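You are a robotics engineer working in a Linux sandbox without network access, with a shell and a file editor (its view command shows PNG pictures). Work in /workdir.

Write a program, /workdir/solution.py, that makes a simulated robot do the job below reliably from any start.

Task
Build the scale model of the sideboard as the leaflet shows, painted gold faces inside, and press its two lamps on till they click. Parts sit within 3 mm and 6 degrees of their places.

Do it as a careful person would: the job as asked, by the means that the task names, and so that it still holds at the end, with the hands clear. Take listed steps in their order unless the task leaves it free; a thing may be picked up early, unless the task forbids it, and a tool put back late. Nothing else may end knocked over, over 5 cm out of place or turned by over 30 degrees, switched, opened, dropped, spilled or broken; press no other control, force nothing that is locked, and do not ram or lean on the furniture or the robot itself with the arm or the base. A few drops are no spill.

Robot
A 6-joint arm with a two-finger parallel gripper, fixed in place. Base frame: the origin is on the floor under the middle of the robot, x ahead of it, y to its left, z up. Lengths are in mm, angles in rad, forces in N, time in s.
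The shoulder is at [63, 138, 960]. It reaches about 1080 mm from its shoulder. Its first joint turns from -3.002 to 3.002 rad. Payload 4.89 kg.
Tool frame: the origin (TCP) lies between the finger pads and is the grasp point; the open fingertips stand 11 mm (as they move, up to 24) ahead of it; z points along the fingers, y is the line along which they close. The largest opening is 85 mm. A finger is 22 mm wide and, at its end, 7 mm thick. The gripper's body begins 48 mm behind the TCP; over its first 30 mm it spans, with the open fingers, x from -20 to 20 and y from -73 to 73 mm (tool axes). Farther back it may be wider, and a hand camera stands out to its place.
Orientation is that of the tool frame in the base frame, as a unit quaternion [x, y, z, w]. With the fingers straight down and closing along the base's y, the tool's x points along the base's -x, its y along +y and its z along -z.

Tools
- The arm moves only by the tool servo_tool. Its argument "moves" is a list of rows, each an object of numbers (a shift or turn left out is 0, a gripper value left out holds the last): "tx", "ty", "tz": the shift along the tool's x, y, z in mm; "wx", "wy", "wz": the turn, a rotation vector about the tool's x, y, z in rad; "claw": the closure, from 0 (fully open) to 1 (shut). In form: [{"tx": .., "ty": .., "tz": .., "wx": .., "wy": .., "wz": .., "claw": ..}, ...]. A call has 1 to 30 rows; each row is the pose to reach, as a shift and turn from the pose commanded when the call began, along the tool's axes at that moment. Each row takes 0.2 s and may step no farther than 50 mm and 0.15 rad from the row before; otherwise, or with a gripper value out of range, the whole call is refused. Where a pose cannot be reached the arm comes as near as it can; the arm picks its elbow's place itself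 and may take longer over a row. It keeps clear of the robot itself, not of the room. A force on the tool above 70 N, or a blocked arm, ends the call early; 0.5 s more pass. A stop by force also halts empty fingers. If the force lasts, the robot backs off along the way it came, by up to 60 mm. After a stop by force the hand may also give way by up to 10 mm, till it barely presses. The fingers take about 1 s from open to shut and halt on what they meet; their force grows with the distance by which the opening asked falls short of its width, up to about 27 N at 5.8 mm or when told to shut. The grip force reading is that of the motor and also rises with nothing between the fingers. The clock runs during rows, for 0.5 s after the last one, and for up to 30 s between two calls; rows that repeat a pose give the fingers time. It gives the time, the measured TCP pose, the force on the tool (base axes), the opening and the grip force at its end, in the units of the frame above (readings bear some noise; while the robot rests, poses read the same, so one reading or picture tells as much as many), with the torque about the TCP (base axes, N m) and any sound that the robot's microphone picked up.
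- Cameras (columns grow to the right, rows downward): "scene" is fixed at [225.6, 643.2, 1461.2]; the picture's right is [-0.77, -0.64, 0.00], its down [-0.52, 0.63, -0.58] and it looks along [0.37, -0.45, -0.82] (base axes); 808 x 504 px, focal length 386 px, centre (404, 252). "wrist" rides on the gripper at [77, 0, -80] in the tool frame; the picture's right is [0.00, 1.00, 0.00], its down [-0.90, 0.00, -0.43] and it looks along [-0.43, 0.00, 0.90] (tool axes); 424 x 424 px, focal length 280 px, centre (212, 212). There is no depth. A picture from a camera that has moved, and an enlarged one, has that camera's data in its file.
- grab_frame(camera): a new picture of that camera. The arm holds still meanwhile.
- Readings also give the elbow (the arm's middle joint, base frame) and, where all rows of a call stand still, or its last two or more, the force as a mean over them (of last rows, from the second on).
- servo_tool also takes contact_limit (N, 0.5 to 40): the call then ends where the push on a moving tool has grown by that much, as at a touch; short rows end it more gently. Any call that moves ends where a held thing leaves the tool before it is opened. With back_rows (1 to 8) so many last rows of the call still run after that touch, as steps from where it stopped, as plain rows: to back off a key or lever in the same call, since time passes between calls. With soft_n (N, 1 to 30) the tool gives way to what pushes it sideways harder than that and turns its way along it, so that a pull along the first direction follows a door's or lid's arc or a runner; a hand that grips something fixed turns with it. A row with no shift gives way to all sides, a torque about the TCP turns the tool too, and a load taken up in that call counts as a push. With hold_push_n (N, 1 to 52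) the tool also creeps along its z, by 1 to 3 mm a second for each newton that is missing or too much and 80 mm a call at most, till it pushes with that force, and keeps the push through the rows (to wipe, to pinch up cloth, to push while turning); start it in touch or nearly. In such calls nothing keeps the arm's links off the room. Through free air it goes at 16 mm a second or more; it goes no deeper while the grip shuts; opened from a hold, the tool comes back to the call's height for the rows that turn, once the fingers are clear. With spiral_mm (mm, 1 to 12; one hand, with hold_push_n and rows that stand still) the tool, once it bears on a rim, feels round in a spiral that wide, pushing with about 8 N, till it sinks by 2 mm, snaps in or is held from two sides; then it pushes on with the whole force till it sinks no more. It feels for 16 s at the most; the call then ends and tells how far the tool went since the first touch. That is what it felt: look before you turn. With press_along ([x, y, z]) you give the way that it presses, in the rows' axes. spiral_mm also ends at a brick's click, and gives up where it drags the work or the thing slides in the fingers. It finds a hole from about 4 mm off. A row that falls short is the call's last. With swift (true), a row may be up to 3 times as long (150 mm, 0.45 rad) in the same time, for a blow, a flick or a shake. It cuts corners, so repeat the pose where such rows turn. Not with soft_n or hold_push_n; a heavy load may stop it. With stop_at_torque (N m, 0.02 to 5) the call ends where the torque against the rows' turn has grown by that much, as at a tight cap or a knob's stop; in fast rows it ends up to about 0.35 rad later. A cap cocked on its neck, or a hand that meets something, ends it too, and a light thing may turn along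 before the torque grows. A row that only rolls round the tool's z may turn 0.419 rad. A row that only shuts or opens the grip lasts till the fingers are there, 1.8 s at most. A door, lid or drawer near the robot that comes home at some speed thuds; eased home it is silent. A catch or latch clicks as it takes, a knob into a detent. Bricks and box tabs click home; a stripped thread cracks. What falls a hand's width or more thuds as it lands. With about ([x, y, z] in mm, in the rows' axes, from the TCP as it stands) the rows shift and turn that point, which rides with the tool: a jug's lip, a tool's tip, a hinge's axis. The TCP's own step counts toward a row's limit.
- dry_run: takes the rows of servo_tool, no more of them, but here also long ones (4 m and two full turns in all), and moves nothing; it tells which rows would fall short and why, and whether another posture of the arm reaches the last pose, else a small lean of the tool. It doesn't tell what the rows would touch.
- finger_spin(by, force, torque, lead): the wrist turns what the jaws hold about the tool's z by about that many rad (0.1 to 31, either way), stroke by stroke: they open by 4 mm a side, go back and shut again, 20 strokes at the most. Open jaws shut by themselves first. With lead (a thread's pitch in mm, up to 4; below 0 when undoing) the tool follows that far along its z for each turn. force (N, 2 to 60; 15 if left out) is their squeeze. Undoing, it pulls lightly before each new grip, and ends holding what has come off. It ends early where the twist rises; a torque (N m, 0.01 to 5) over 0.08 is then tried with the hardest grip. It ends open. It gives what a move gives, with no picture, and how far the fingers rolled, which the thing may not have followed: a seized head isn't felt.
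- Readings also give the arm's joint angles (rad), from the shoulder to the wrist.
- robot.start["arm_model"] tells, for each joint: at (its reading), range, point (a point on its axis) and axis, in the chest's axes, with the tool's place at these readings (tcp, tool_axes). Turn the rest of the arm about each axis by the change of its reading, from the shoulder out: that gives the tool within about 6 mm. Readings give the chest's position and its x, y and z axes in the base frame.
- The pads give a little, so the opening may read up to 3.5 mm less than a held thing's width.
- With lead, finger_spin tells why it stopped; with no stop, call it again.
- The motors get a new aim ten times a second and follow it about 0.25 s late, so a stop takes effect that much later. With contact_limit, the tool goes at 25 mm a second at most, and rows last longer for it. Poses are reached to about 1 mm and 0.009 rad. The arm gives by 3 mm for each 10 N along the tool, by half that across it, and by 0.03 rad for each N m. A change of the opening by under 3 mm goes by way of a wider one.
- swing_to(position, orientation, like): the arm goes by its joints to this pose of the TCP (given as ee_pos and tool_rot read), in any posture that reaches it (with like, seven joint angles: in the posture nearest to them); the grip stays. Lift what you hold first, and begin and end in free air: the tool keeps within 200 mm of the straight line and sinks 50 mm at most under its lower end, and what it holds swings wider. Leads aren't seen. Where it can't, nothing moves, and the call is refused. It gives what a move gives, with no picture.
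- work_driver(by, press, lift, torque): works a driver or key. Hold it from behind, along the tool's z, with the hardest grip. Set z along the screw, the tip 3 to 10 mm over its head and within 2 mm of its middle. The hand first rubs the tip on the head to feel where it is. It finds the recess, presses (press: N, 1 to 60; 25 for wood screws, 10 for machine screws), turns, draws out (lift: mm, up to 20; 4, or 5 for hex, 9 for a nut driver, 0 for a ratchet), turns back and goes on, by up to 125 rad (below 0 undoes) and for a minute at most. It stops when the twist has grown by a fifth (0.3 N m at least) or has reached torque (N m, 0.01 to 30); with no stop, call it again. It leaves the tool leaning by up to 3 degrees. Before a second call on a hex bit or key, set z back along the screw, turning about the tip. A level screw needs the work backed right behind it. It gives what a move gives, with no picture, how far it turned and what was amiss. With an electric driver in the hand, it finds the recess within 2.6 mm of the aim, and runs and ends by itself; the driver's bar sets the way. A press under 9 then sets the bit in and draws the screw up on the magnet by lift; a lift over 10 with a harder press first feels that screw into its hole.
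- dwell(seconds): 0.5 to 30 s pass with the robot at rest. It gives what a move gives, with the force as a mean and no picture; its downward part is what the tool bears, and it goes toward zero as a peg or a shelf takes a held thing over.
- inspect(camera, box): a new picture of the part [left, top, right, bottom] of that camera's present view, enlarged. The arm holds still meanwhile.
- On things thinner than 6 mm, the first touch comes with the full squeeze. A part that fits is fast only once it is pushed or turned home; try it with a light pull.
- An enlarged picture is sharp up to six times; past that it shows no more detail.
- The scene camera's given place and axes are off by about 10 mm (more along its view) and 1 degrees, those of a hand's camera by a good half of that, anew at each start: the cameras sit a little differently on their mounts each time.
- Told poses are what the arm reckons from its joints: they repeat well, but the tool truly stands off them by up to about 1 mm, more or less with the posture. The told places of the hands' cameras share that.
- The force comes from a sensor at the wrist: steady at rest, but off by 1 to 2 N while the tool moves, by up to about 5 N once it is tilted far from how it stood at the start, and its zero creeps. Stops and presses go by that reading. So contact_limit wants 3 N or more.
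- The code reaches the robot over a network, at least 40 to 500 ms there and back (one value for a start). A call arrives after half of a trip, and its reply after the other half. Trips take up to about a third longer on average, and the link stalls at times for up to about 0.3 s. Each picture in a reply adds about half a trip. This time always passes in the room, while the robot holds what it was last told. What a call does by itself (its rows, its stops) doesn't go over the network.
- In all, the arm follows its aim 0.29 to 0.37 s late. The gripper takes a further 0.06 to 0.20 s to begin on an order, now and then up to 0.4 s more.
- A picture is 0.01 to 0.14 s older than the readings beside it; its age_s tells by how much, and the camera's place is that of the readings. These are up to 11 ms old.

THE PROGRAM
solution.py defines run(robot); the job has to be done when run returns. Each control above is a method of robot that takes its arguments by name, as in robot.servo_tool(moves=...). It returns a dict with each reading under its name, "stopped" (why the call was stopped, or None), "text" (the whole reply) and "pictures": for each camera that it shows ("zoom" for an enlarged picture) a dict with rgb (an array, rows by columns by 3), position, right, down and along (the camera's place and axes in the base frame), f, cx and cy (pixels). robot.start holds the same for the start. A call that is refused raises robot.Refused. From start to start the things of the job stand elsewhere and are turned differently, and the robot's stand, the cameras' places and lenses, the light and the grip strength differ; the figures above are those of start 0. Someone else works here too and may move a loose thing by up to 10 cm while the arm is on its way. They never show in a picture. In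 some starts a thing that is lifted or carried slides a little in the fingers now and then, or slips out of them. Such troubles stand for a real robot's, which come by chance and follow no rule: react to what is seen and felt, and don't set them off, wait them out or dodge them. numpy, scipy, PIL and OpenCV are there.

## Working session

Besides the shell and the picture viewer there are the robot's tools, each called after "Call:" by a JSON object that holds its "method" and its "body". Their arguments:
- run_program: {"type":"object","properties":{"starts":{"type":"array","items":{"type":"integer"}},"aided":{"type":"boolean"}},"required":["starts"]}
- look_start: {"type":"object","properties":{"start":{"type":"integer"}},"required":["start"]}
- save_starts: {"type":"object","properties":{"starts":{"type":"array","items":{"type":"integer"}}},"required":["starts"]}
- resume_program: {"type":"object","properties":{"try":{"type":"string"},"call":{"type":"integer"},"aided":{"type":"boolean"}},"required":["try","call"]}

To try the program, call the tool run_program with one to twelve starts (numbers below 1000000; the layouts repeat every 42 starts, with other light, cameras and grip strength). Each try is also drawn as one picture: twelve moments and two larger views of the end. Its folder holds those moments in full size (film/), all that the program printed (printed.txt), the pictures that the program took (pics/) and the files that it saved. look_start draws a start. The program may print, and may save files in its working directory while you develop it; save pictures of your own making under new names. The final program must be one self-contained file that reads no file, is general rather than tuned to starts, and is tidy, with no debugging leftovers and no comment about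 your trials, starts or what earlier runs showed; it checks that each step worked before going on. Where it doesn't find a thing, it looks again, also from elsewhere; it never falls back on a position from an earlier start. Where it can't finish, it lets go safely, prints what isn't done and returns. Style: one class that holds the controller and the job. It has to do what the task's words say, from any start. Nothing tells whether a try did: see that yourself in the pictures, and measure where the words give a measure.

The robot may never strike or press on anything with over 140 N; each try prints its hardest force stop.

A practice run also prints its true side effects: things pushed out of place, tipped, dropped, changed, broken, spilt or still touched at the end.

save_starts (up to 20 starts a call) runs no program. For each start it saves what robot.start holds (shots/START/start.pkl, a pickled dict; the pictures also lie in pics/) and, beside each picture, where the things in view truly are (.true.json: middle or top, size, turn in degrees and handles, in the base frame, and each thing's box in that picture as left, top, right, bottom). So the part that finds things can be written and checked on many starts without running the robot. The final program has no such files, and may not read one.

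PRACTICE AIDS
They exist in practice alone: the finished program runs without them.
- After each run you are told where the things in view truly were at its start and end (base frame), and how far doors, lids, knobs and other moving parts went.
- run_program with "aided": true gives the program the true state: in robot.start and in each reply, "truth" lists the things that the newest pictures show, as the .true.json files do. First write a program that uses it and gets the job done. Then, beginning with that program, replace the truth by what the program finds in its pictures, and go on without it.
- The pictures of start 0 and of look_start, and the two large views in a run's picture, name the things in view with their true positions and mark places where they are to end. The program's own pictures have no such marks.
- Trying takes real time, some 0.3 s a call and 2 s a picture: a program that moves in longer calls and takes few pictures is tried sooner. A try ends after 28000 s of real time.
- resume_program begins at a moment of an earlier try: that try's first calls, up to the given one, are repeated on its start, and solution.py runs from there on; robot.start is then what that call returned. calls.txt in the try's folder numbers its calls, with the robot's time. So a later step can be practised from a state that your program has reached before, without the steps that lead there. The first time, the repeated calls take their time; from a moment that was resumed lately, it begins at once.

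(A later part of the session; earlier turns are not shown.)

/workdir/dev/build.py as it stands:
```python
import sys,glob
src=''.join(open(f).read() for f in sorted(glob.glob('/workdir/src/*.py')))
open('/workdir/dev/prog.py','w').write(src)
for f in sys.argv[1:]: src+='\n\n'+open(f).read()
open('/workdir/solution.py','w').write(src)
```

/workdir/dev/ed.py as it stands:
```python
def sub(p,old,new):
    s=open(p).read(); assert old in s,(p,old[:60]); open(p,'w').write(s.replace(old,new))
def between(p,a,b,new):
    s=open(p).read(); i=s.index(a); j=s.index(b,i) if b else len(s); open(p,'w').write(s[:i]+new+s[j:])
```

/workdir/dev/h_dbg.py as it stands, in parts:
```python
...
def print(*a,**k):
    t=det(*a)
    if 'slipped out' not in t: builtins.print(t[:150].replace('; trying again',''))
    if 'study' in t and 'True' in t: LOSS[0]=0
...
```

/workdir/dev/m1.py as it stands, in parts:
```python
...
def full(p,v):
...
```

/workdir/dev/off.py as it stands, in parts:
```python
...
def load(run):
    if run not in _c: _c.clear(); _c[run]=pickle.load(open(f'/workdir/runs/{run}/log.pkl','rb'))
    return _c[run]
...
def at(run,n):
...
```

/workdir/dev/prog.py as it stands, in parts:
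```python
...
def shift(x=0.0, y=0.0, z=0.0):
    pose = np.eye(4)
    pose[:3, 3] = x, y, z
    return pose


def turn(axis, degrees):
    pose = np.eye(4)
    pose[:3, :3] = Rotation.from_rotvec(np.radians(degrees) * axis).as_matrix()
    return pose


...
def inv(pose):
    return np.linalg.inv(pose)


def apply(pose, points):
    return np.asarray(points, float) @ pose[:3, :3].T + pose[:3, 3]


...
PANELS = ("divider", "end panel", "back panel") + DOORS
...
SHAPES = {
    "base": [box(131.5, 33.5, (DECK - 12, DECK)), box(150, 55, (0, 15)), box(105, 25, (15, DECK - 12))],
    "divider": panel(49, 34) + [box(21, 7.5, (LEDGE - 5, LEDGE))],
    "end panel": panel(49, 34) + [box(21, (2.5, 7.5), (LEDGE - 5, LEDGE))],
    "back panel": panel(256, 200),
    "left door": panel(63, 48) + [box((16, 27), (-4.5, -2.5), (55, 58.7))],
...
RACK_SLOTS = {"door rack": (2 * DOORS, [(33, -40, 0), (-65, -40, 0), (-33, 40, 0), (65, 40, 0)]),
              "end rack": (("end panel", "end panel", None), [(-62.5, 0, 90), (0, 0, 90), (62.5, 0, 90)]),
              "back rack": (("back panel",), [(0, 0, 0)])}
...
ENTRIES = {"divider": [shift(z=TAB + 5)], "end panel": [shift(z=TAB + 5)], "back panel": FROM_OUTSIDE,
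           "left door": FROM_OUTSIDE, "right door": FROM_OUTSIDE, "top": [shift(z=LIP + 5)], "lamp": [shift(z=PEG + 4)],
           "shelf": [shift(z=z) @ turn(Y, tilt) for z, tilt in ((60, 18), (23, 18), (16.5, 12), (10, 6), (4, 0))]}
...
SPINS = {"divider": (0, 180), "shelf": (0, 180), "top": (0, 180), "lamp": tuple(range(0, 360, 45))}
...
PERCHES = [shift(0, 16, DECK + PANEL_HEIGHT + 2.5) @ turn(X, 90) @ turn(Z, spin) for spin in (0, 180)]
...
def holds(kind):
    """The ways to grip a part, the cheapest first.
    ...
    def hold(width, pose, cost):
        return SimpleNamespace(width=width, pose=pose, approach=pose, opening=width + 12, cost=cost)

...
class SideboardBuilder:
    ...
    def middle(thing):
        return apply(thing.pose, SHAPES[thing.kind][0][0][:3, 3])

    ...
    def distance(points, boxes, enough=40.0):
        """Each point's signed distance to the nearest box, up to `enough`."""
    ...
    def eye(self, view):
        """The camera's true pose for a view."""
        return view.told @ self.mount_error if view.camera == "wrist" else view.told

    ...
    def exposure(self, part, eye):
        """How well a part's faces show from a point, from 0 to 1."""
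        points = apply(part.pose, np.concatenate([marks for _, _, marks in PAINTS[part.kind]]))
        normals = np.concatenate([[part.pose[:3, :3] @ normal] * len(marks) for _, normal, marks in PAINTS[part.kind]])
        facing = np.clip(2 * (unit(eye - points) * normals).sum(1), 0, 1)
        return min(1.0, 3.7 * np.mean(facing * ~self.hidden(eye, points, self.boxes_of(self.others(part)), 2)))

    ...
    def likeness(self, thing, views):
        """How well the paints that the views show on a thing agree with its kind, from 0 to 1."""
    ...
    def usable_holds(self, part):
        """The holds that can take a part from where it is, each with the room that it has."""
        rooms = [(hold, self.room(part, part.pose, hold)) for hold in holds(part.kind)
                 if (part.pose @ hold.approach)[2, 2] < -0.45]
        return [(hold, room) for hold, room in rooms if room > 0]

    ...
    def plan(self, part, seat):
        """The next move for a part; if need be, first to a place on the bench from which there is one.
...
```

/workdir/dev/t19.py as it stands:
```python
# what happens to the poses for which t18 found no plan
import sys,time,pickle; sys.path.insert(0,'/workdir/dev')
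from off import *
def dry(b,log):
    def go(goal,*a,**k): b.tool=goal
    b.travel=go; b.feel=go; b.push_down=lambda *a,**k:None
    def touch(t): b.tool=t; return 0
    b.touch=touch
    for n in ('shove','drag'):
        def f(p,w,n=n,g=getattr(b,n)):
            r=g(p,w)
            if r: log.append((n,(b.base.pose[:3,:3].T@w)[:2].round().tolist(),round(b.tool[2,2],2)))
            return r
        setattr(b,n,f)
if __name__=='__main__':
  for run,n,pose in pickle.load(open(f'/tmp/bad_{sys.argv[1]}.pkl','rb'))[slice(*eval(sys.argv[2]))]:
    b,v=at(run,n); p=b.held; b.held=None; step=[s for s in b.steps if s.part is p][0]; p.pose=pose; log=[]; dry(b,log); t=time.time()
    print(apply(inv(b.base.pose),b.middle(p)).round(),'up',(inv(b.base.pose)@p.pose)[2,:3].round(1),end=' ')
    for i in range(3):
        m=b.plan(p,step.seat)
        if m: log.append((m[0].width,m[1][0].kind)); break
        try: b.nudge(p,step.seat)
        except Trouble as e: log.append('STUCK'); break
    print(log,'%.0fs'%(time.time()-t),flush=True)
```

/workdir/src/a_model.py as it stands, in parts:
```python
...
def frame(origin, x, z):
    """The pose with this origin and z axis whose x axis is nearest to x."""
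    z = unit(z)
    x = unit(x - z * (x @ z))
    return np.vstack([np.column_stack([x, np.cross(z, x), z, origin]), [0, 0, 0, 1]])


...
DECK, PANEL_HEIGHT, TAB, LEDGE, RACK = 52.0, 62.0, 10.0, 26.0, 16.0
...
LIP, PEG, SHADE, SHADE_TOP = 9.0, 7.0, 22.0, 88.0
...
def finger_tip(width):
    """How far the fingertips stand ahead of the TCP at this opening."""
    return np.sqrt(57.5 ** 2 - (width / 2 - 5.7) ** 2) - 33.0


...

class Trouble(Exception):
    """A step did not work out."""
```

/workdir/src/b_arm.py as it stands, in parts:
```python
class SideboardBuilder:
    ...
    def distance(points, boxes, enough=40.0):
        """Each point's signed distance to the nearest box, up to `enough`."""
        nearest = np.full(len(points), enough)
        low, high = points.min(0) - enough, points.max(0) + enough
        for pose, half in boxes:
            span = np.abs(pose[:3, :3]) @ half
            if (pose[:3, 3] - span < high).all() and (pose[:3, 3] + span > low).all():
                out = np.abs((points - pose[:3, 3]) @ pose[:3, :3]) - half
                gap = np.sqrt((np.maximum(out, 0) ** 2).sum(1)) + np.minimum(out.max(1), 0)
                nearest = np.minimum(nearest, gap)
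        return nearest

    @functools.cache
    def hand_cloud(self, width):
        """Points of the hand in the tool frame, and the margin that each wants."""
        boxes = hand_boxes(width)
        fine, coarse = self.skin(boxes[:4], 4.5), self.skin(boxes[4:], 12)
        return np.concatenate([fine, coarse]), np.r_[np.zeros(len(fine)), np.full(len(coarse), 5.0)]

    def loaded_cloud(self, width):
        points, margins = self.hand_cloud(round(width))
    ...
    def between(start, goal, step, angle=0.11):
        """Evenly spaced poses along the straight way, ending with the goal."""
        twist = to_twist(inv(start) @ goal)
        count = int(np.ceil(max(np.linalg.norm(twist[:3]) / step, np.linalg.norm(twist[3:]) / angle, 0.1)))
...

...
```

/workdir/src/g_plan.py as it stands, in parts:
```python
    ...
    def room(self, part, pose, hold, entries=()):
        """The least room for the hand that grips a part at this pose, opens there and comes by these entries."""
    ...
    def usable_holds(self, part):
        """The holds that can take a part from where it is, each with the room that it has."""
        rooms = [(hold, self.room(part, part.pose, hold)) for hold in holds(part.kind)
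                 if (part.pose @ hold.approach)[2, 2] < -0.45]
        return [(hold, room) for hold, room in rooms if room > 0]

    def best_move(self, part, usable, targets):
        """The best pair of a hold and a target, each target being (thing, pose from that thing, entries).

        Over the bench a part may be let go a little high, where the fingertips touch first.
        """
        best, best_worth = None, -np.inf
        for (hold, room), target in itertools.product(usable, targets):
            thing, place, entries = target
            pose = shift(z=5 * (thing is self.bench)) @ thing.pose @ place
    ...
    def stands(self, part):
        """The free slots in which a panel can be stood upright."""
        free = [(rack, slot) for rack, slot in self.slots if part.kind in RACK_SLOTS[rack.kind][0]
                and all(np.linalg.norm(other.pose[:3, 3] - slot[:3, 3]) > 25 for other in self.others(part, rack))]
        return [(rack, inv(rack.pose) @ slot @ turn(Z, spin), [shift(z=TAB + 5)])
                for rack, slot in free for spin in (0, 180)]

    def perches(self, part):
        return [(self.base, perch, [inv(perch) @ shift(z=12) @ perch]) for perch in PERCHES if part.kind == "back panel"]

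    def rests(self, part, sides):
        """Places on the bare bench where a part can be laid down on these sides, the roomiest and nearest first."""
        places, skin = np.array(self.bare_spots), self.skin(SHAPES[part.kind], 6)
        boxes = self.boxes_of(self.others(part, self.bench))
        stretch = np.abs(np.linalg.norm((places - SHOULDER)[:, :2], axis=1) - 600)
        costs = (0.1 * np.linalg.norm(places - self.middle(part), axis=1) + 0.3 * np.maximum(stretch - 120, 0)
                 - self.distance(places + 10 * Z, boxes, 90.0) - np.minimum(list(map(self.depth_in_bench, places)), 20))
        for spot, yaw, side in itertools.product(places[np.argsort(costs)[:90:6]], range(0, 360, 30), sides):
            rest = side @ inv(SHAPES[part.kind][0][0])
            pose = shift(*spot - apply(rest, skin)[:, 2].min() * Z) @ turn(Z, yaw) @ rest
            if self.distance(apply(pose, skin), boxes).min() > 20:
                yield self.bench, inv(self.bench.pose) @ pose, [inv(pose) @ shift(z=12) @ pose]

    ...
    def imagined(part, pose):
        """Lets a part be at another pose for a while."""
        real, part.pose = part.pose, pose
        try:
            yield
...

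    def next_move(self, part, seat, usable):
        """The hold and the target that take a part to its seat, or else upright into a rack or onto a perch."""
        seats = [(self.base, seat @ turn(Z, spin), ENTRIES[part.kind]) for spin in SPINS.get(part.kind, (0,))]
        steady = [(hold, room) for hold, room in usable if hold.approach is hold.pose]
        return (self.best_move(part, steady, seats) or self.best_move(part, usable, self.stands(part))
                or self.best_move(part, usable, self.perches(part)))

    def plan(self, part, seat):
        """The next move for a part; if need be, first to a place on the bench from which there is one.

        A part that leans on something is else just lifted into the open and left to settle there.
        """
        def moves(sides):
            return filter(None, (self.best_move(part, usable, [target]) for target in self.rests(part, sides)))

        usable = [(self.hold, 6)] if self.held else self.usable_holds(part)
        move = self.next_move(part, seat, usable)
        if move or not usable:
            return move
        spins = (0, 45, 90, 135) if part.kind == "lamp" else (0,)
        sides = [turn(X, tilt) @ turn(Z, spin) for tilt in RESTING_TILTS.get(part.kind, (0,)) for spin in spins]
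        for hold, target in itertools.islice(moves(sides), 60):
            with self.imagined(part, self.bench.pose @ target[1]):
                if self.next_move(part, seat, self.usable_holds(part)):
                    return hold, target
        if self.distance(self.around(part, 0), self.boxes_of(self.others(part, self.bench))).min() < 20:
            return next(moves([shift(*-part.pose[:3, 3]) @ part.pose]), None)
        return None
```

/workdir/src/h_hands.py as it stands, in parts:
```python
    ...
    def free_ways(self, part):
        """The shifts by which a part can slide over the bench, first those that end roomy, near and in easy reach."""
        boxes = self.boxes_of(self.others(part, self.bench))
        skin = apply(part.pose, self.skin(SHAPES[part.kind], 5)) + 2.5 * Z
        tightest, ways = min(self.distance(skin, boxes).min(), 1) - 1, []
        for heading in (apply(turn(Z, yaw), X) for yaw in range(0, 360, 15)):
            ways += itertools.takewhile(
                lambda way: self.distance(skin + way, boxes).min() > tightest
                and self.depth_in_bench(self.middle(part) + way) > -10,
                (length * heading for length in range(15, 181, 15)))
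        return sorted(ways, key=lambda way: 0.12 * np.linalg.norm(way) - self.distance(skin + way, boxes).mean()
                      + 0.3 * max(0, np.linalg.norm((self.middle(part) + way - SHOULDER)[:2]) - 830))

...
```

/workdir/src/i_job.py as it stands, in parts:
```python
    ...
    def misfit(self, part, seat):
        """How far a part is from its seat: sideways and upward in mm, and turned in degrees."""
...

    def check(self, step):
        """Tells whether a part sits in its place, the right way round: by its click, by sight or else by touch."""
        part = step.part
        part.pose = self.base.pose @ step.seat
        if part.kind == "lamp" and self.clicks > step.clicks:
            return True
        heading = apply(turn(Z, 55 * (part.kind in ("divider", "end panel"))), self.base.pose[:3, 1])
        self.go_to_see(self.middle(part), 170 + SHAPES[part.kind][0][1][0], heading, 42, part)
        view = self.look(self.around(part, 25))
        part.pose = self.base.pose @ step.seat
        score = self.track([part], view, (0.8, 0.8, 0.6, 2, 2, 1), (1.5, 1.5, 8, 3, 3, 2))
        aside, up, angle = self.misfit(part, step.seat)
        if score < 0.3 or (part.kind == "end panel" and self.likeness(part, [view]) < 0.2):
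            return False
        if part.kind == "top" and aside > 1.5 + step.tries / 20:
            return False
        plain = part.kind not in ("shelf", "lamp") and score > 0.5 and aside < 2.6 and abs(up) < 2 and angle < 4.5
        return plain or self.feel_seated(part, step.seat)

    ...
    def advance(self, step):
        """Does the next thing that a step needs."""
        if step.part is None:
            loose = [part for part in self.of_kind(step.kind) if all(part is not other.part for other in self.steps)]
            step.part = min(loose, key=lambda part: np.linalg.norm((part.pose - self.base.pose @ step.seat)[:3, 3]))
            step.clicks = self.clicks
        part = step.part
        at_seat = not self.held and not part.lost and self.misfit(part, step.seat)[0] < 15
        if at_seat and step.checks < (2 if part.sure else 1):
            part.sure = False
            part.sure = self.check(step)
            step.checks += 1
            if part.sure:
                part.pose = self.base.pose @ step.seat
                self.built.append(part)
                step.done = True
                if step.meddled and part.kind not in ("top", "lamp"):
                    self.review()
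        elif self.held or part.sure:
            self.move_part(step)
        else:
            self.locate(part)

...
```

```bash
cat /tmp/a.txt /tmp/b.txt
```

```text
[-106.  -54.   39.] up [-0.2 -0.5 -0.9] [('shove', [-70.0, 0.0], np.float64(-0.97)), ('shove', [-50.0, 0.0], np.float64(-0.97)), (np.float64(63.0), 'bench')] 9s
[ 59.  23. 101.] up [-0.4 -0.9 -0.1] [('drag', [0.0, 45.0], np.float64(-1.0)), (np.float64(63.0), 'bench')] 204s
[-85. -88.  14.] up [-0.3  1.   0.1] [(72.0, 'bench')] 67s
[-115.  -61.   31.] up [-0.   0.7  0.7] [(np.float64(63.0), 'bench')] 52s
[ 46.  11. 106.] up [ 0.  -0.7 -0.7] [('shove', [14.0, -14.0], np.float64(-1.0)), (np.float64(63.0), 'bench')] 5s
[82. 45. 47.] up [ 1.   0.1 -0. ] [('drag', [-10.0, 17.0], np.float64(-0.64)), ('drag', [-9.0, 34.0], np.float64(-0.97)), ('shove', [18.0, 68.0], np.float64(-0.88))] 371s
[ 53. -15.  86.] up [-0.  1. -0.] [('drag', [-0.0, -45.0], np.float64(-1.0)), (72.0, 'bench')] 242s
[-86.  18.  89.] up [-0.   1.   0.1] [(72.0, 'bench')] 76s
[43. 46. 46.] up [1.  0.3 0. ] [(72.0, 'bench')] 68s
[50. 36. 61.] up [ 0.8 -0.1  0.6] [('drag', [45.0, -0.0], np.float64(-0.97)), ('drag', [45.0, -0.0], np.float64(-0.97)), ('drag', [45.0, -0.0], np.float64(-0.97))] 131s
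[-12. -23.  92.] up [-0.   1.   0.1] [('shove', [0.0, 70.0], np.float64(-0.97)), (np.float64(63.0), 'door rack')] 89s
[71.  9. 95.] up [-0.2  1.  -0.1] [('drag', [0.0, 45.0], np.float64(-1.0)), (np.float64(63.0), 'bench')] 168s
[124.  67.  21.] up [-0.7 -0.7 -0. ] [('shove', [48.0, -13.0], np.float64(-1.0)), (72.0, 'bench')] 3s
```

```bash
cd /workdir; python3 - <<'E'
import sys; sys.path.insert(0,'dev')
from ed import *
sub('src/h_hands.py','''        skin = apply(part.pose, self.skin(SHAPES[part.kind], 5)) + 2.5 * Z
        tightest, ways = min(self.distance(skin, boxes).min(), 1) - 1, []
''','''        skin = apply(part.pose, self.skin(SHAPES[part.kind], 3)) + 2.5 * Z
        skin, ways = skin[self.distance(skin, boxes) > 0], []
''')
sub('src/h_hands.py','.min() > tightest','.min() > -0.8')
E
python3 dev/build.py; cat > /tmp/t.py <<'E'
import sys,time,pickle,cProfile,pstats; sys.path.insert(0,'/workdir/dev')
from off import *
run,n,pose=pickle.load(open('/tmp/bad_door.pkl','rb'))[4]
b,v=at(run,n); p=b.held; b.held=None; step=[s for s in b.steps if s.part is p][0]; p.pose=pose
print([(h.width,round(h.cost,1)) for h,r in b.usable_holds(p)])
_n=b.next_move
def nm(part,seat,us):
    r=_n(part,seat,us); print(apply(inv(b.base.pose),b.middle(part)).round(),(inv(b.base.pose)@part.pose)[:3,2].round(1),len(us),sum(h.width<70 for h,_ in us),bool(r)); return r
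b.next_move=nm
cProfile.run('b.plan(p,step.seat)','/tmp/prof'); pstats.Stats('/tmp/prof').sort_stats('cumtime').print_stats(14)
E
python3 /tmp/t.py | cut -c1-150 | awk 'NR<22 || NR>62'
```

```text
[(72.0, 5.5), (72.0, 6.0), (72.0, 6.0), (72.0, 6.8), (72.0, 7.0), (72.0, 7.0), (72.0, 7.0), (72.0, 7.4), (72.0, 7.4), (72.0, 8.3), (72.0, 8.4), (72.0,
[-85. -88.  14.] [-0.9 -0.3  0.1] 14 0 False
[-204. -118.    5.] [ 0.7 -0.7  0. ] 85 78 False
[-204. -118.    5.] [ 1.  -0.3 -0. ] 93 84 False
[-204. -118.    5.] [ 1.   0.3 -0. ] 70 62 False
[-204. -118.    5.] [ 0.7  0.7 -0. ] 59 52 False
[-204. -118.    5.] [ 0.3  1.  -0. ] 84 76 False
[-204. -118.    5.] [-0.3  1.  -0. ] 64 56 False
[-204. -118.    5.] [-0.7  0.7 -0. ] 57 50 False
[-204. -118.    5.] [-1.   0.3  0. ] 79 70 False
[-204. -118.    5.] [-1.  -0.3  0. ] 60 52 False
[-204. -118.    5.] [-0.7 -0.7  0. ] 91 84 False
[-204. -118.    5.] [-0.3 -1.   0. ] 99 92 False
[-204. -118.    5.] [ 0.3 -1.   0. ] 82 74 False
[-159. -119.    5.] [ 1.  -0.3 -0. ] 90 84 False
[-159. -119.    5.] [ 1.   0.3 -0. ] 74 66 False
[-159. -119.    5.] [ 0.3  1.  -0. ] 49 40 False
[-159. -119.    5.] [-0.3  1.  -0. ] 72 62 False
[-159. -119.    5.] [-1.   0.3  0. ] 72 66 False
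[-159. -119.    5.] [-0.3 -1.   0. ] 76 67 False
[-475.  -73.    5.] [ 0.7 -0.7  0. ] 107 98 False
Thu Dec 24 04:32:10 2026    /tmp/prof

         41541553 function calls (41541187 primitive calls) in 77.197 seconds

   Ordered by: cumulative time
   List reduced from 184 to 14 due to restriction <14>

   ncalls  tottime  percall  cumtime  percall filename:lineno(function)
        1    0.000    0.000   77.197   77.197 {built-in method builtins.exec}
        1    0.000    0.000   77.197   77.197 <string>:1(<module>)
        1    0.002    0.002   77.197   77.197 /workdir/dev/prog.py:1370(plan)
    19696    0.387    0.000   74.696    0.004 /workdir/dev/prog.py:1282(room)
       61    0.122    0.002   64.928    1.064 /workdir/dev/prog.py:1303(usable_holds)
    33653    0.468    0.000   63.011    0.002 /workdir/dev/prog.py:402(clearance)
    67449   24.559    0.000   60.177    0.001 /workdir/dev/prog.py:375(distance)
  6419726   32.393    0.000   32.393    0.000 {method 'reduce' of 'numpy.ufunc' objects}
   399451    0.154    0.000   18.994    0.000 {method 'max' of 'numpy.ndarray' objects}
      311    0.128    0.000   12.117    0.039 /workdir/dev/prog.py:1309(best_move)
    90862    2.115    0.000   11.441    0.000 /workdir/dev/prog.py:420(joints_for)
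    16765    0.133    0.000   10.984    0.001 /workdir/dev/prog.py:443(reach_margin)
       61    0.001    0.000   10.852    0.178 /tmp/t.py:7(nm)
```

```bash
cd /workdir; cat > /tmp/e.py <<'E'
import sys; sys.path.insert(0,'dev')
from ed import *
between('src/b_arm.py','        nearest = np.full(len(points), enough)','    @functools.cache','''        nearest, columns = np.full(len(points), enough), np.ascontiguousarray(points.T)
        poses, halves = np.reshape([pose for pose, _ in boxes], (-1, 4, 4)), np.reshape([h for _, h in boxes], (-1, 3, 1))
        middles, spans = poses[:, :3, 3], (np.abs(poses[:, :3, :3]) @ halves)[..., 0] + enough
        near = ((middles - spans < columns.max(1)) & (middles + spans > columns.min(1))).all(1)
        for pose, half in zip(poses[near], halves[near]):
            out = np.abs(pose[:3, :3].T @ (columns - pose[:3, 3:])) - half
            nearest = np.minimum(nearest, np.sqrt((np.maximum(out, 0) ** 2).sum(0)) + np.minimum(out.max(0), 0))
        return nearest

''')
sub('src/g_plan.py','''        """The free slots in which a panel can be stood upright."""
        free = [(rack, slot) for rack, slot in self.slots if part.kind in RACK_SLOTS[rack.kind][0]
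''','''        """The free slots in which a panel can be stood upright."""
        free = [(rack, slot) for rack, slot in self.slots
                if (part.kind in RACK_SLOTS[rack.kind][0] or (part.kind in PANELS and rack.kind == "back rack"))
''')
between('src/g_plan.py','    def perches','    def rests','')
between('src/g_plan.py','    def next_move','    def plan(','''    def next_move(self, part, seat, usable):
        """The hold and the target that take a part to its seat, or else to where its top edge can be pinched.

        That is a rack, or the model itself: the back panel can lie on it, another can stand in its seat backwards.
        """
        seats = [(self.base, seat @ turn(Z, spin), ENTRIES[part.kind]) for spin in SPINS.get(part.kind, (0,))]
        steady = [(hold, room) for hold, room in usable if hold.approach is hold.pose]
        halfway = []
        if part.kind == "back panel":
            halfway = [(self.base, perch, [inv(perch) @ shift(z=12) @ perch]) for perch in PERCHES]
        elif part.kind in PANELS and part.pose[2, 2] < 0.9:
            halfway = [(self.base, seat @ turn(Z, 180), [turn(Z, 180) @ entry @ turn(Z, 180) for entry in seats[0][2]])]
        return (self.best_move(part, steady, seats) or self.best_move(part, usable, self.stands(part))
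                or self.best_move(part, usable, halfway))

''')
sub('src/i_job.py','''        if score < 0.3 or (part.kind == "end panel" and self.likeness(part, [view]) < 0.2):
''','''        with self.imagined(part, part.pose @ turn(Z, 180)):
            backwards = self.likeness(part, [view])
        if score < 0.3 or backwards > self.likeness(part, [view]) + 0.2:
''')
sub('src/i_job.py','''        at_seat = not self.held and not part.lost and self.misfit(part, step.seat)[0] < 15
''','''        at_seat = not self.held and not part.lost and (np.abs(self.misfit(part, step.seat)) < [15, 20, 30]).all()
''')
E
python3 /tmp/e.py; python3 dev/build.py; python3 /tmp/t.py | cut -c1-150 | head -12
cat > /tmp/t2.py <<'E'
import sys,re,glob; sys.path.insert(0,'/workdir/dev')
from off import *
from collections import defaultdict
out=defaultdict(list)
for d in sorted(glob.glob('/workdir/runs/029*')+glob.glob('/workdir/runs/028*')+glob.glob('/workdir/runs/025*')):
    run=d.split('/')[-1]
    for m in re.finditer(r'seated ([a-z ]+) v(\d+) True',open(d+'/detail.txt').read()):
        if m[1] in ('lamp',): continue
        b,v=at(run,int(m[2])); st=[s for s in b.steps if not s.done][0]; p=st.part; p.pose=b.base.pose@st.seat
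        f=b.likeness(p,[v]); e=b.exposure(p,b.eye(v)[:3,3]); p.pose=p.pose@turn(Z,180); out[p.kind].append((f,b.likeness(p,[v]),e))
for k,a in out.items(): a=np.array(a); print(k,len(a),'fwd min %.2f back max %.2f  diff min %.2f exposure min %.2f'%(a[:,0].min(),a[:,1].max(),(a[:,0]-a[:,1]).min(),a[:,2].min()))
E
python3 /tmp/t2.py
```

```text
[(72.0, 5.5), (72.0, 6.0), (72.0, 6.0), (72.0, 6.8), (72.0, 7.0), (72.0, 7.0), (72.0, 7.0), (72.0, 7.4), (72.0, 7.4), (72.0, 8.3), (72.0, 8.4), (72.0,
[-85. -88.  14.] [-0.9 -0.3  0.1] 14 0 False
[-204. -118.    5.] [ 0.7 -0.7  0. ] 85 78 True
Thu Dec 24 04:33:08 2026    /tmp/prof

         1058361 function calls (1058349 primitive calls) in 1.225 seconds

   Ordered by: cumulative time
   List reduced from 185 to 14 due to restriction <14>

   ncalls  tottime  percall  cumtime  percall filename:lineno(function)
        1    0.000    0.000    1.225    1.225 {built-in method builtins.exec}
divider 14 fwd min 0.97 back max 1.00  diff min 0.00 exposure min 1.00
end panel 27 fwd min 0.96 back max 0.00  diff min 0.96 exposure min 1.00
shelf 24 fwd min 1.00 back max 1.00  diff min 0.00 exposure min 1.00
back panel 12 fwd min 1.00 back max 0.00  diff min 1.00 exposure min 0.89
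left door 24 fwd min 1.00 back max 0.00  diff min 1.00 exposure min 1.00
right door 24 fwd min 1.00 back max 0.00  diff min 1.00 exposure min 1.00
top 12 fwd min 1.00 back max 1.00  diff min 0.00 exposure min 1.00
```

```bash
cd /workdir; R="029_start46 029_start47 029_start48 029_start49"
((python3 dev/t18.py door 3 $R; python3 dev/t18.py divider 8 $R; python3 dev/t18.py top 6 $R) > /tmp/a.txt & (python3 dev/t18.py 'back panel' 8 $R;  python3 dev/t18.py shelf 5 $R; python3 dev/t18.py lamp 4 $R) > /tmp/b.txt; wait; cat /tmp/a.txt /tmp/b.txt)
```

```text
nohold [-106.  -54.   39.] up [-0.2 -0.5 -0.9]
nohold [ 53. -15.  86.] up [-0.  1. -0.]
nohold [ 59.  23. 101.] up [-0.4 -0.9 -0.1]
nohold [50. 36. 61.] up [ 0.8 -0.1  0.6]
nohold [ 46.  11. 106.] up [ 0.  -0.7 -0.7]
nohold [-12. -23.  92.] up [-0.   1.   0.1]
nohold [82. 45. 47.] up [ 1.   0.1 -0. ]
nohold [71.  9. 95.] up [-0.2  1.  -0.1]
door {'bench': 26, 'nohold': 8, 'door rack': 9, 'base': 5} 74s
nohold [ -6. -63.  24.] up [0.5 0.8 0.3]
divider {'bench': 15, 'base': 16, 'nohold': 1} 34s
nohold [24. 12. 95.] up [-0.3 -0.   1. ]
nohold [-16.  28.  94.] up [0.5 0.6 0.6]
nohold [ 19. -37.  73.] up [0.5 0.1 0.8]
top {'nohold': 3, 'base': 2} 2s
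nohold [-24.  65.  42.] up [ 0.2 -1.   0. ]
nohold [-25.  33.  77.] up [-0.4  0.9 -0.2]
nohold [-6. 68. 37.] up [-0.1 -1.   0.2]
nohold [-23.  26.  77.] up [-0.3 -0.7 -0.6]
nohold [-30.  22.  78.] up [0.4 0.9 0.1]
nohold [47. 47. 48.] up [ 0.1 -0.5 -0.9]
nohold [-18. 103.  14.] up [ 0.  -1.   0.2]
nohold [-15.  37.  72.] up [-0.4  0.9  0.2]
nohold [-20.  85.  24.] up [0.  1.  0.1]
nohold [13. 58. 36.] up [ 0.1 -0.5 -0.9]
nohold [-32.  67.  28.] up [ 0.  -0.6 -0.8]
nohold [ 8. 52. 48.] up [ 0.1 -0.5 -0.9]
nohold [-20.  15.  67.] up [-0.1 -0.1 -1. ]
nohold [-0. 51. 46.] up [-0.  0. -1.]
nohold [ 5. 31. 77.] up [-0.3 -0.9  0.4]
nohold [16. 35. 65.] up [ 0.1 -0.4 -0.9]
nohold [-38.  23.  70.] up [-0.4  0.9 -0.2]
nohold [-16.  56.  46.] up [-0.  0. -1.]
nohold [-51.  93.  16.] up [ 0.  -1.  -0.1]
nohold [13. 78. 18.] up [-0.  1. -0.]
nohold [-2. 25. 83.] up [-0.4  0.8  0.3]
nohold [22. 51. 46.] up [ 0.2 -0.6 -0.8]
nohold [30. 23. 67.] up [-0.4 -0.8 -0.3]
nohold [-3. 55. 46.] up [ 0.  0. -1.]
back panel {'nohold': 24, 'base': 8} 6s
nohold [-85. -23.  54.] up [-0.1  0.   1. ]
nohold [-118.   37.   50.] up [-0.2  0.8  0.6]
nohold [-75. -15.  55.] up [-0.1 -0.   1. ]
nohold [-44.   4.  57.] up [-0.   0.1  1. ]
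nohold [ 98. -53.  21.] up [-0.   0.8  0.7]
nohold [ 65. -30.  49.] up [ 0.4 -0.2  0.9]
nohold [-75.  79.  11.] up [0.  0.2 1. ]
nohold [-49.  -8.  55.] up [-0. -0.  1.]
nohold [-113.  -46.   38.] up [-0.  -1.   0.1]
nohold [52. -8. 55.] up [0.1 0.1 1. ]
nohold [52. 38. 49.] up [-0.7  0.2  0.7]
nohold [ 63. -33.  49.] up [-0.5 -0.2  0.9]
nohold [100. -58.  15.] up [0.  0.6 0.8]
nohold [-50.  -4.  55.] up [0.1 0.1 1. ]
nohold [-62.  18.  55.] up [ 0. -0.  1.]
nohold [-49.  28.  50.] up [0.3 0.7 0.6]
nohold [-55.  -5.  55.] up [0. 0. 1.]
nohold [-105.   37.   38.] up [-0.  1.  0.]
nohold [ 41. -23.  54.] up [-0.1  0.   1. ]
nohold [ 8. 38. 61.] up [-0.3  0.9  0. ]
nohold [ 50. -15.  55.] up [-0.1 -0.   1. ]
nohold [12. -5. 83.] up [-0.   0.9  0.5]
nohold [ 64. -50.  38.] up [-0.   1.   0.1]
nohold [-83.  35.  48.] up [-0.5  0.6  0.6]
nohold [ 51. -19.  55.] up [-0. -0.  1.]
nohold [-62.   4.  55.] up [0. 0. 1.]
nohold [-83.  43.  43.] up [ 0.6 -0.3  0.8]
nohold [88. -5. 55.] up [-0. -0.  1.]
nohold [-11.  56.  19.] up [-0.   0.7  0.7]
nohold [66. 52. 36.] up [0.  0.9 0.5]
nohold [65. -0. 56.] up [-0.   0.1  1. ]
shelf {'nohold': 31, 'base': 9} 10s
nohold [-95.  55.  35.] up [1.  0.  0.1]
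nohold [147. -35.  32.] up [ 0.8 -0.  -0.7]
lamp {'bench': 23, 'base': 7, 'nohold': 2} 17s
```

```bash
cd /workdir; cat > /tmp/e.py <<'E'
import sys; sys.path.insert(0,'dev')
from ed import *
sub('src/g_plan.py','''        """The holds that can take a part from where it is, each with the room that it has."""
        rooms = [(hold, self.room(part, part.pose, hold)) for hold in holds(part.kind)
                 if (part.pose @ hold.approach)[2, 2] < -0.45]
        return [(hold, room) for hold, room in rooms if room > 0]
''','''        """The holds that can take a part from where it is, each with the room that it has.

        Those with which the fingertips just touch down beside the part count as having none.
        """
        usable = []
        for hold in holds(part.kind):
            if (part.pose @ hold.approach)[2, 2] < -0.45:
                if (room := self.room(part, part.pose, hold)) > 0:
                    usable.append((hold, room))
                elif self.room(part, shift(z=1.6) @ part.pose, hold) > 0:
                    usable.append((hold, -4))
        return usable
''')
E
python3 /tmp/e.py; python3 dev/build.py; R="029_start46 029_start47 029_start48 029_start49"
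((python3 dev/t18.py shelf 5 $R | tail -1; python3 dev/t19.py shelf 0,None) > /tmp/a.txt & (python3 dev/t18.py 'back panel' 8 $R | tail -1;  python3 dev/t19.py backpanel 0,None) > /tmp/b.txt; wait; cat /tmp/a.txt /tmp/b.txt | sed 's/np.float64//g; s/\.0//g')
```

```text
shelf {'nohold': 29, 'base': 11} 16s
[-85. -23.  54.] up [-0.1  0.   1. ] [('shove', [-0, -70], (-1)), (45, 'base')] 1s
[-118.   37.   50.] up [-0.2  0.8  0.6] [('shove', [-35, 35], (-0.77)), ('shove', [14, 14], (-1)), ('shove', [20, -0], (-1))] 9s
[-75. -15.  55.] up [-0.1 -0.   1. ] [('shove', [-0, -70], (-1)), (45, 'base')] 1s
[-44.   4.  57.] up [-0.   0.1  1. ] [('shove', [-35, -61], (-1)), (45, 'base')] 1s
[ 98. -53.  21.] up [-0.   0.8  0.7] [('shove', [-48, -13], (-0.64)), ('shove', [-34, -9], (-0.64)), ('shove', [19, -5], (-1))] 10s
[-75.  79.  11.] up [0.  0.2 1. ] [('shove', [-65, 0], (-0.97)), (45, 'base')] 1s
[-49.  -8.  55.] up [-0. -0.  1.] [('shove', [0, 70], (-1)), (45, 'base')] 4s
[-113.  -46.   38.] up [-0.  -1.   0.1] [('shove', [-50, 0], (-1)), ('shove', [-13, -48], (-0.88)), ('shove', [-17, -10], (-1))] 35s
[52. -8. 55.] up [0.1 0.1 1. ] [('shove', [-0, -70], (-1)), (45, 'base')] 1s
[52. 38. 49.] up [-0.7  0.2  0.7] [('shove', [0, 35], (-1)), (45, 'base')] 1s
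[100. -58.  15.] up [0.  0.6 0.8] [('shove', [-19, -5], (-0.97)), ('shove', [20, -0], (-1)), ('shove', [35, -0], (-1))] 11s
[-50.  -4.  55.] up [0.1 0.1 1. ] [('shove', [0, -70], (-1)), (45, 'base')] 1s
[-62.  18.  55.] up [ 0. -0.  1.] [('shove', [0, -70], (-1)), (45, 'base')] 1s
[-49.  28.  50.] up [0.3 0.7 0.6] [('shove', [-0, 50], (-1)), ('shove', [-17, 10], (-0.97)), ('shove', [19, -5], (-1))] 6s
[-55.  -5.  55.] up [0. 0. 1.] [('shove', [0, -70], (-1)), (45, 'base')] 1s
[-105.   37.   38.] up [-0.  1.  0.] [('shove', [-65, -0], (-0.97)), ('shove', [46, 46], (-1)), ('shove', [19, 5], (-1))] 32s
[ 41. -23.  54.] up [-0.1  0.   1. ] [('shove', [0, -70], (-1)), (45, 'base')] 1s
[ 8. 38. 61.] up [-0.3  0.9  0. ] [('shove', [-68, 18], (-0.88)), ('shove', [-0, 20], (-0.97)), ('shove', [-19, 5], (-1))] 20s
[ 50. -15.  55.] up [-0.1 -0.   1. ] [('shove', [0, -70], (-1)), (45, 'base')] 1s
[12. -5. 83.] up [-0.   0.9  0.5] [('drag', [30, 18], (-0.97)), ('shove', [18, -68], (-1)), (45, 'base')] 11s
[ 64. -50.  38.] up [-0.   1.   0.1] [('shove', [35, -35], (-0.97)), ('shove', [17, -10], (-1)), ('shove', [19, -5], (-1))] 1s
[-83.  35.  48.] up [-0.5  0.6  0.6] [('shove', [-13, 48], (-1)), ('shove', [-19, 5], (-1)), ('shove', [-20, 0], (-1))] 5s
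[ 51. -19.  55.] up [-0. -0.  1.] [('shove', [-0, -70], (-1)), (45, 'base')] 1s
[-62.   4.  55.] up [0. 0. 1.] [('shove', [-0, -70], (-1)), (45, 'base')] 1s
[-83.  43.  43.] up [ 0.6 -0.3  0.8] [('shove', [0, 20], (-1)), (45, 'base')] 1s
[88. -5. 55.] up [-0. -0.  1.] [('shove', [-0, -70], (-1)), (45, 'base')] 1s
[-11.  56.  19.] up [-0.   0.7  0.7] [('shove', [20, -0], (-1)), ('shove', [-20, 0], (-1)), ('shove', [-20, 0], (-1))] 29s
[66. 52. 36.] up [0.  0.9 0.5] [('shove', [-20, 0], (-1)), ('shove', [-20, 0], (-1)), ('shove', [20, -0], (-1))] 45s
[65. -0. 56.] up [-0.   0.1  1. ] [('shove', [-0, -70], (-1)), (45, 'base')] 1s
back panel {'nohold': 24, 'base': 8} 8s
[-24.  65.  42.] up [ 0.2 -1.   0. ] [('drag', [-25, 25], (-1)), ('shove', [34, 9], (-1)), (72, 'base')] 39s
[-25.  33.  77.] up [-0.4  0.9 -0.2] [('shove', [0, 65], (-1)), (72, 'base')] 1s
[-6. 68. 37.] up [-0.1 -1.   0.2] [('shove', [70, -0], (-1)), ('shove', [70, -0], (-1)), ('shove', [35, -0], (-1))] 4s
[-23.  26.  77.] up [-0.3 -0.7 -0.6] [('shove', [0, 20], (-1)), (72, 'base')] 1s
[-30.  22.  78.] up [0.4 0.9 0.1] ['STUCK'] 0s
[47. 47. 48.] up [ 0.1 -0.5 -0.9] [('drag', [9, 34], (-1)), ('shove', [10, 17], (-0.97)), ('shove', [20, -0], (-1))] 5s
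[-18. 103.  14.] up [ 0.  -1.   0.2] [('shove', [-20, 0], (-1)), ('shove', [-19, 5], (-0.97)), ('shove', [-20, 0], (-0.97))] 1s
[-15.  37.  72.] up [-0.4  0.9  0.2] [('shove', [0, 70], (-1)), (72, 'base')] 1s
[-20.  85.  24.] up [0.  1.  0.2] [('drag', [-22, 39], (-1)), ('shove', [-35, 61], (-0.77)), (72, 'base')] 10s
[13. 58. 36.] up [ 0.1 -0.5 -0.9] [('shove', [20, -0], (-1)), ('shove', [-20, 0], (-1)), ('shove', [-35, 0], (-1))] 19s
[-32.  67.  28.] up [ 0.  -0.6 -0.8] [('shove', [-35, 0], (-1)), ('shove', [19, 5], (-1)), ('shove', [-20, 0], (-1))] 0s
[ 8. 52. 48.] up [ 0.1 -0.5 -0.9] [('shove', [-10, 17], (-1)), ('shove', [-34, 9], (-0.97)), ('shove', [-19, 5], (-1))] 3s
[-20.  15.  67.] up [-0.1 -0.1 -1. ] [('drag', [-20, 0], (-0.97)), ('drag', [-20, 0], (-1)), ('shove', [-20, 0], (-1))] 6s
[-0. 51. 46.] up [-0.  0. -1.] [('shove', [50, 0], (-1)), ('shove', [-20, -0], (-1)), ('shove', [20, 0], (-1))] 88s
[ 5. 31. 77.] up [-0.3 -0.9  0.4] ['STUCK'] 6s
[16. 35. 65.] up [ 0.1 -0.4 -0.9] [('shove', [13, 48], (-0.97)), ('shove', [-35, -0], (-1)), ('shove', [-20, -0], (-1))] 1s
[-38.  23.  70.] up [-0.4  0.9 -0.2] ['STUCK'] 0s
[-16.  56.  46.] up [-0.  0. -1.] [('shove', [56, 33], (-1)), ('shove', [-17, -10], (-1)), ('shove', [-19, 5], (-0.97))] 20s
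[-51.  93.  16.] up [ 0.  -1.  -0.1] [('shove', [-20, 0], (-1)), ('shove', [20, -0], (-0.77)), ('shove', [63, 17], (-0.97))] 4s
[13. 78. 18.] up [-0.  1. -0.] [('drag', [12, 43], (-1)), ('shove', [35, 61], (-0.88)), (72, 'base')] 18s
[-2. 25. 83.] up [-0.4  0.8  0.3] ['STUCK'] 0s
[22. 51. 46.] up [ 0.2 -0.6 -0.8] [('drag', [-5, 19], (-1)), (72, 'base')] 1s
[30. 23. 67.] up [-0.4 -0.9 -0.3] ['STUCK'] 2s
[-3. 55. 46.] up [ 0.  0. -1.] [('shove', [63, 17], (-1)), ('shove', [10, 17], (-1)), ('shove', [-20, 0], (-1))] 18s
```

```bash
cd /workdir; cat > /tmp/e.py <<'E'
import sys; sys.path.insert(0,'dev')
from ed import *
between('src/a_model.py','@functools.cache\ndef holds','class Trouble','''@functools.cache
def holds(kind):
    """The ways to grip a part, the cheapest first.

    Each has the part's width there, the tool's pose in the part's frame while it holds the part and while it
    comes to it, and the opening that it comes with. Only an exact one is good enough to fit the part with.
    """
    def hold(width, pose, cost):
        return SimpleNamespace(width=width, pose=pose, approach=pose, opening=width + 12, cost=cost, exact=True)

    def by_middle(width, point, across, lean, short=0):
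        """The pads' middle is on the point, or stops this far short of it."""
        pose = frame(point, np.cross(across, -Z), -Z) @ turn(Y, lean)
        return hold(width, pose @ shift(z=11 - finger_tip(width) - short), abs(lean) / 8 + short / 2)

    def by_corner(width, point, across, along, lean, inward, cost):
        """The fingertips reach inward as far as the point."""
        pose = frame(point, np.cross(across, along), along) @ turn(Y, lean)
        aside = -11 * np.sign(round(pose[:3, 0] @ inward, 6))
        return hold(width, pose @ shift(aside, 0, -finger_tip(width)), cost)

    def askew(span, middle, across, inward, lean, skew):
        """Across a flat part that lies aslant, with the fingertips level with its lower edge."""
        sine, cosine = np.abs(turn(X, skew)[2, 1:3])
        across, inward = apply(turn(X, skew), [across, inward])
        way = by_corner(span * cosine + 5 * sine, middle + (span / 2 * sine + 1.5) * inward, across, inward, lean, inward,
                        9 + abs(lean) / 15 + abs(skew) / 15)
        way.exact = False
        return way

    ways, signs, pinch = [], (1, -1), (PANEL_HEIGHT - 11) * Z
    if kind == "back panel":
        ways += [by_middle(5, pinch - side * 30 * X, side * Y, lean) for side in signs for lean in (27, 20)]
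        for side, skew in itertools.product(signs, (35, -35)):
            scoop = by_middle(5, pinch, side * Y, 0)
            scoop.approach = shift(z=52) @ turn(X, skew) @ shift(z=-52) @ scoop.pose
            scoop.opening, scoop.cost, scoop.exact = 34, 12, False
            ways.append(scoop)
    elif kind in PANELS:
        ways += [by_middle(5, pinch, side * Y, lean) for side in signs for lean in (0, 9, -9, 18, -18, 27, -27)]
        for side, way, lean, height, past in itertools.product(
                signs, signs, (38, 44, 50, 57, 65, 78, 90, 105, 120, 140), (36, 48, 24), (2.5, 0.8, -0.8)):
            inward, cost = side * way * Y, 6 + abs(height - 36) / 10 - 0.7 * past
            ways.append(by_corner(2 * SHAPES[kind][0][1][0], (2.5 + past) * inward + height * Z, side * X, -Z,
                                  way * lean, inward, cost))
    if kind in PANELS:
        span, middle = PANEL_HEIGHT + TAB, (PANEL_HEIGHT - TAB) / 2 * Z
        for side, inward, lean in itertools.product((Z, -Z), (Y, -Y), (0, 15, -15, 35, -35, 55, -55)):
            ways += [by_corner(span, middle + (2.5 + past) * inward, side, inward, lean, inward,
                               7 + abs(lean) / 15 - past / 2) for past in (5, 2, -0.8)]
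            ways += [askew(span, middle, side, inward, lean, skew) for skew in (8, -8, 16, -16, 24, -24) if abs(lean) < 40]
    if kind == "shelf":
        ways += [by_corner(45, [x, 0, -past], side * Y, -Z, lean, -Z, abs(lean) / 8 + abs(x) / 10 - 1.5 * past)
                 for side in signs for lean in (0, 12, -12, 22, -22) for x in (0, 20, -20) for past in (6.5, 3, -0.8)]
        ways += [askew(45, 2.5 * Z, side * Y, -Z, lean, way * skew)
                 for side in signs for way in signs for lean in (0, 25, -25) for skew in (10, 20, 30, 40)]
    if kind == "top":
        ways += [by_corner(60, [-side * x, 0, -past], side * Y, -Z, 0, -Z, abs(x - 32) / 16 - 1.5 * past)
                 for side in signs for x in (32, 0, 60) for past in (5, -0.8)]
        ways += [askew(60, 2.5 * Z, side * Y, -Z, 0, skew) for side in signs for skew in (15, -15, 28, -28)]
    if kind == "lamp":
        ways += [by_middle(2 * SHADE, (SHADE_TOP - 14) * Z, apply(turn(Z, spin), Y), side * lean, short)
                 for spin in range(0, 360, 15) for side in signs
                 for lean, short in ((0, 0), (12, 0), (25, 0), (45, 5), (60, 5), (80, 5), (100, 5), (125, 12), (140, 12))]
    return sorted(ways, key=lambda way: way.cost)


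''')
sub('src/g_plan.py','''        steady = [(hold, room) for hold, room in usable if hold.approach is hold.pose]
''','''        exact = [(hold, room) for hold, room in usable if hold.exact]
''')
sub('src/g_plan.py','self.best_move(part, steady, seats) or self.best_move(part, usable, self.stands(part))','self.best_move(part, exact, seats) or self.best_move(part, usable, self.stands(part))')
E
python3 /tmp/e.py; python3 dev/build.py; R="029_start46 029_start47 029_start48 029_start49"
((python3 dev/t18.py shelf 5 $R | tail -1;python3 dev/t18.py door 3 $R | tail -1) > /tmp/a.txt & (python3 dev/t18.py 'back panel' 8 $R | tail -1; python3 dev/t18.py divider 8 $R | tail -1 ) > /tmp/b.txt; wait; cat /tmp/a.txt /tmp/b.txt | sed 's/np.float64//g; s/\.0//g')
```

```text
shelf {'nohold': 27, 'base': 11, 'bench': 2} 25s
door {'base': 6, 'nohold': 6, 'door rack': 9, 'bench': 27} 129s
back panel {'nohold': 24, 'base': 8} 14s
divider {'bench': 15, 'base': 16, 'nohold': 1} 55s
```

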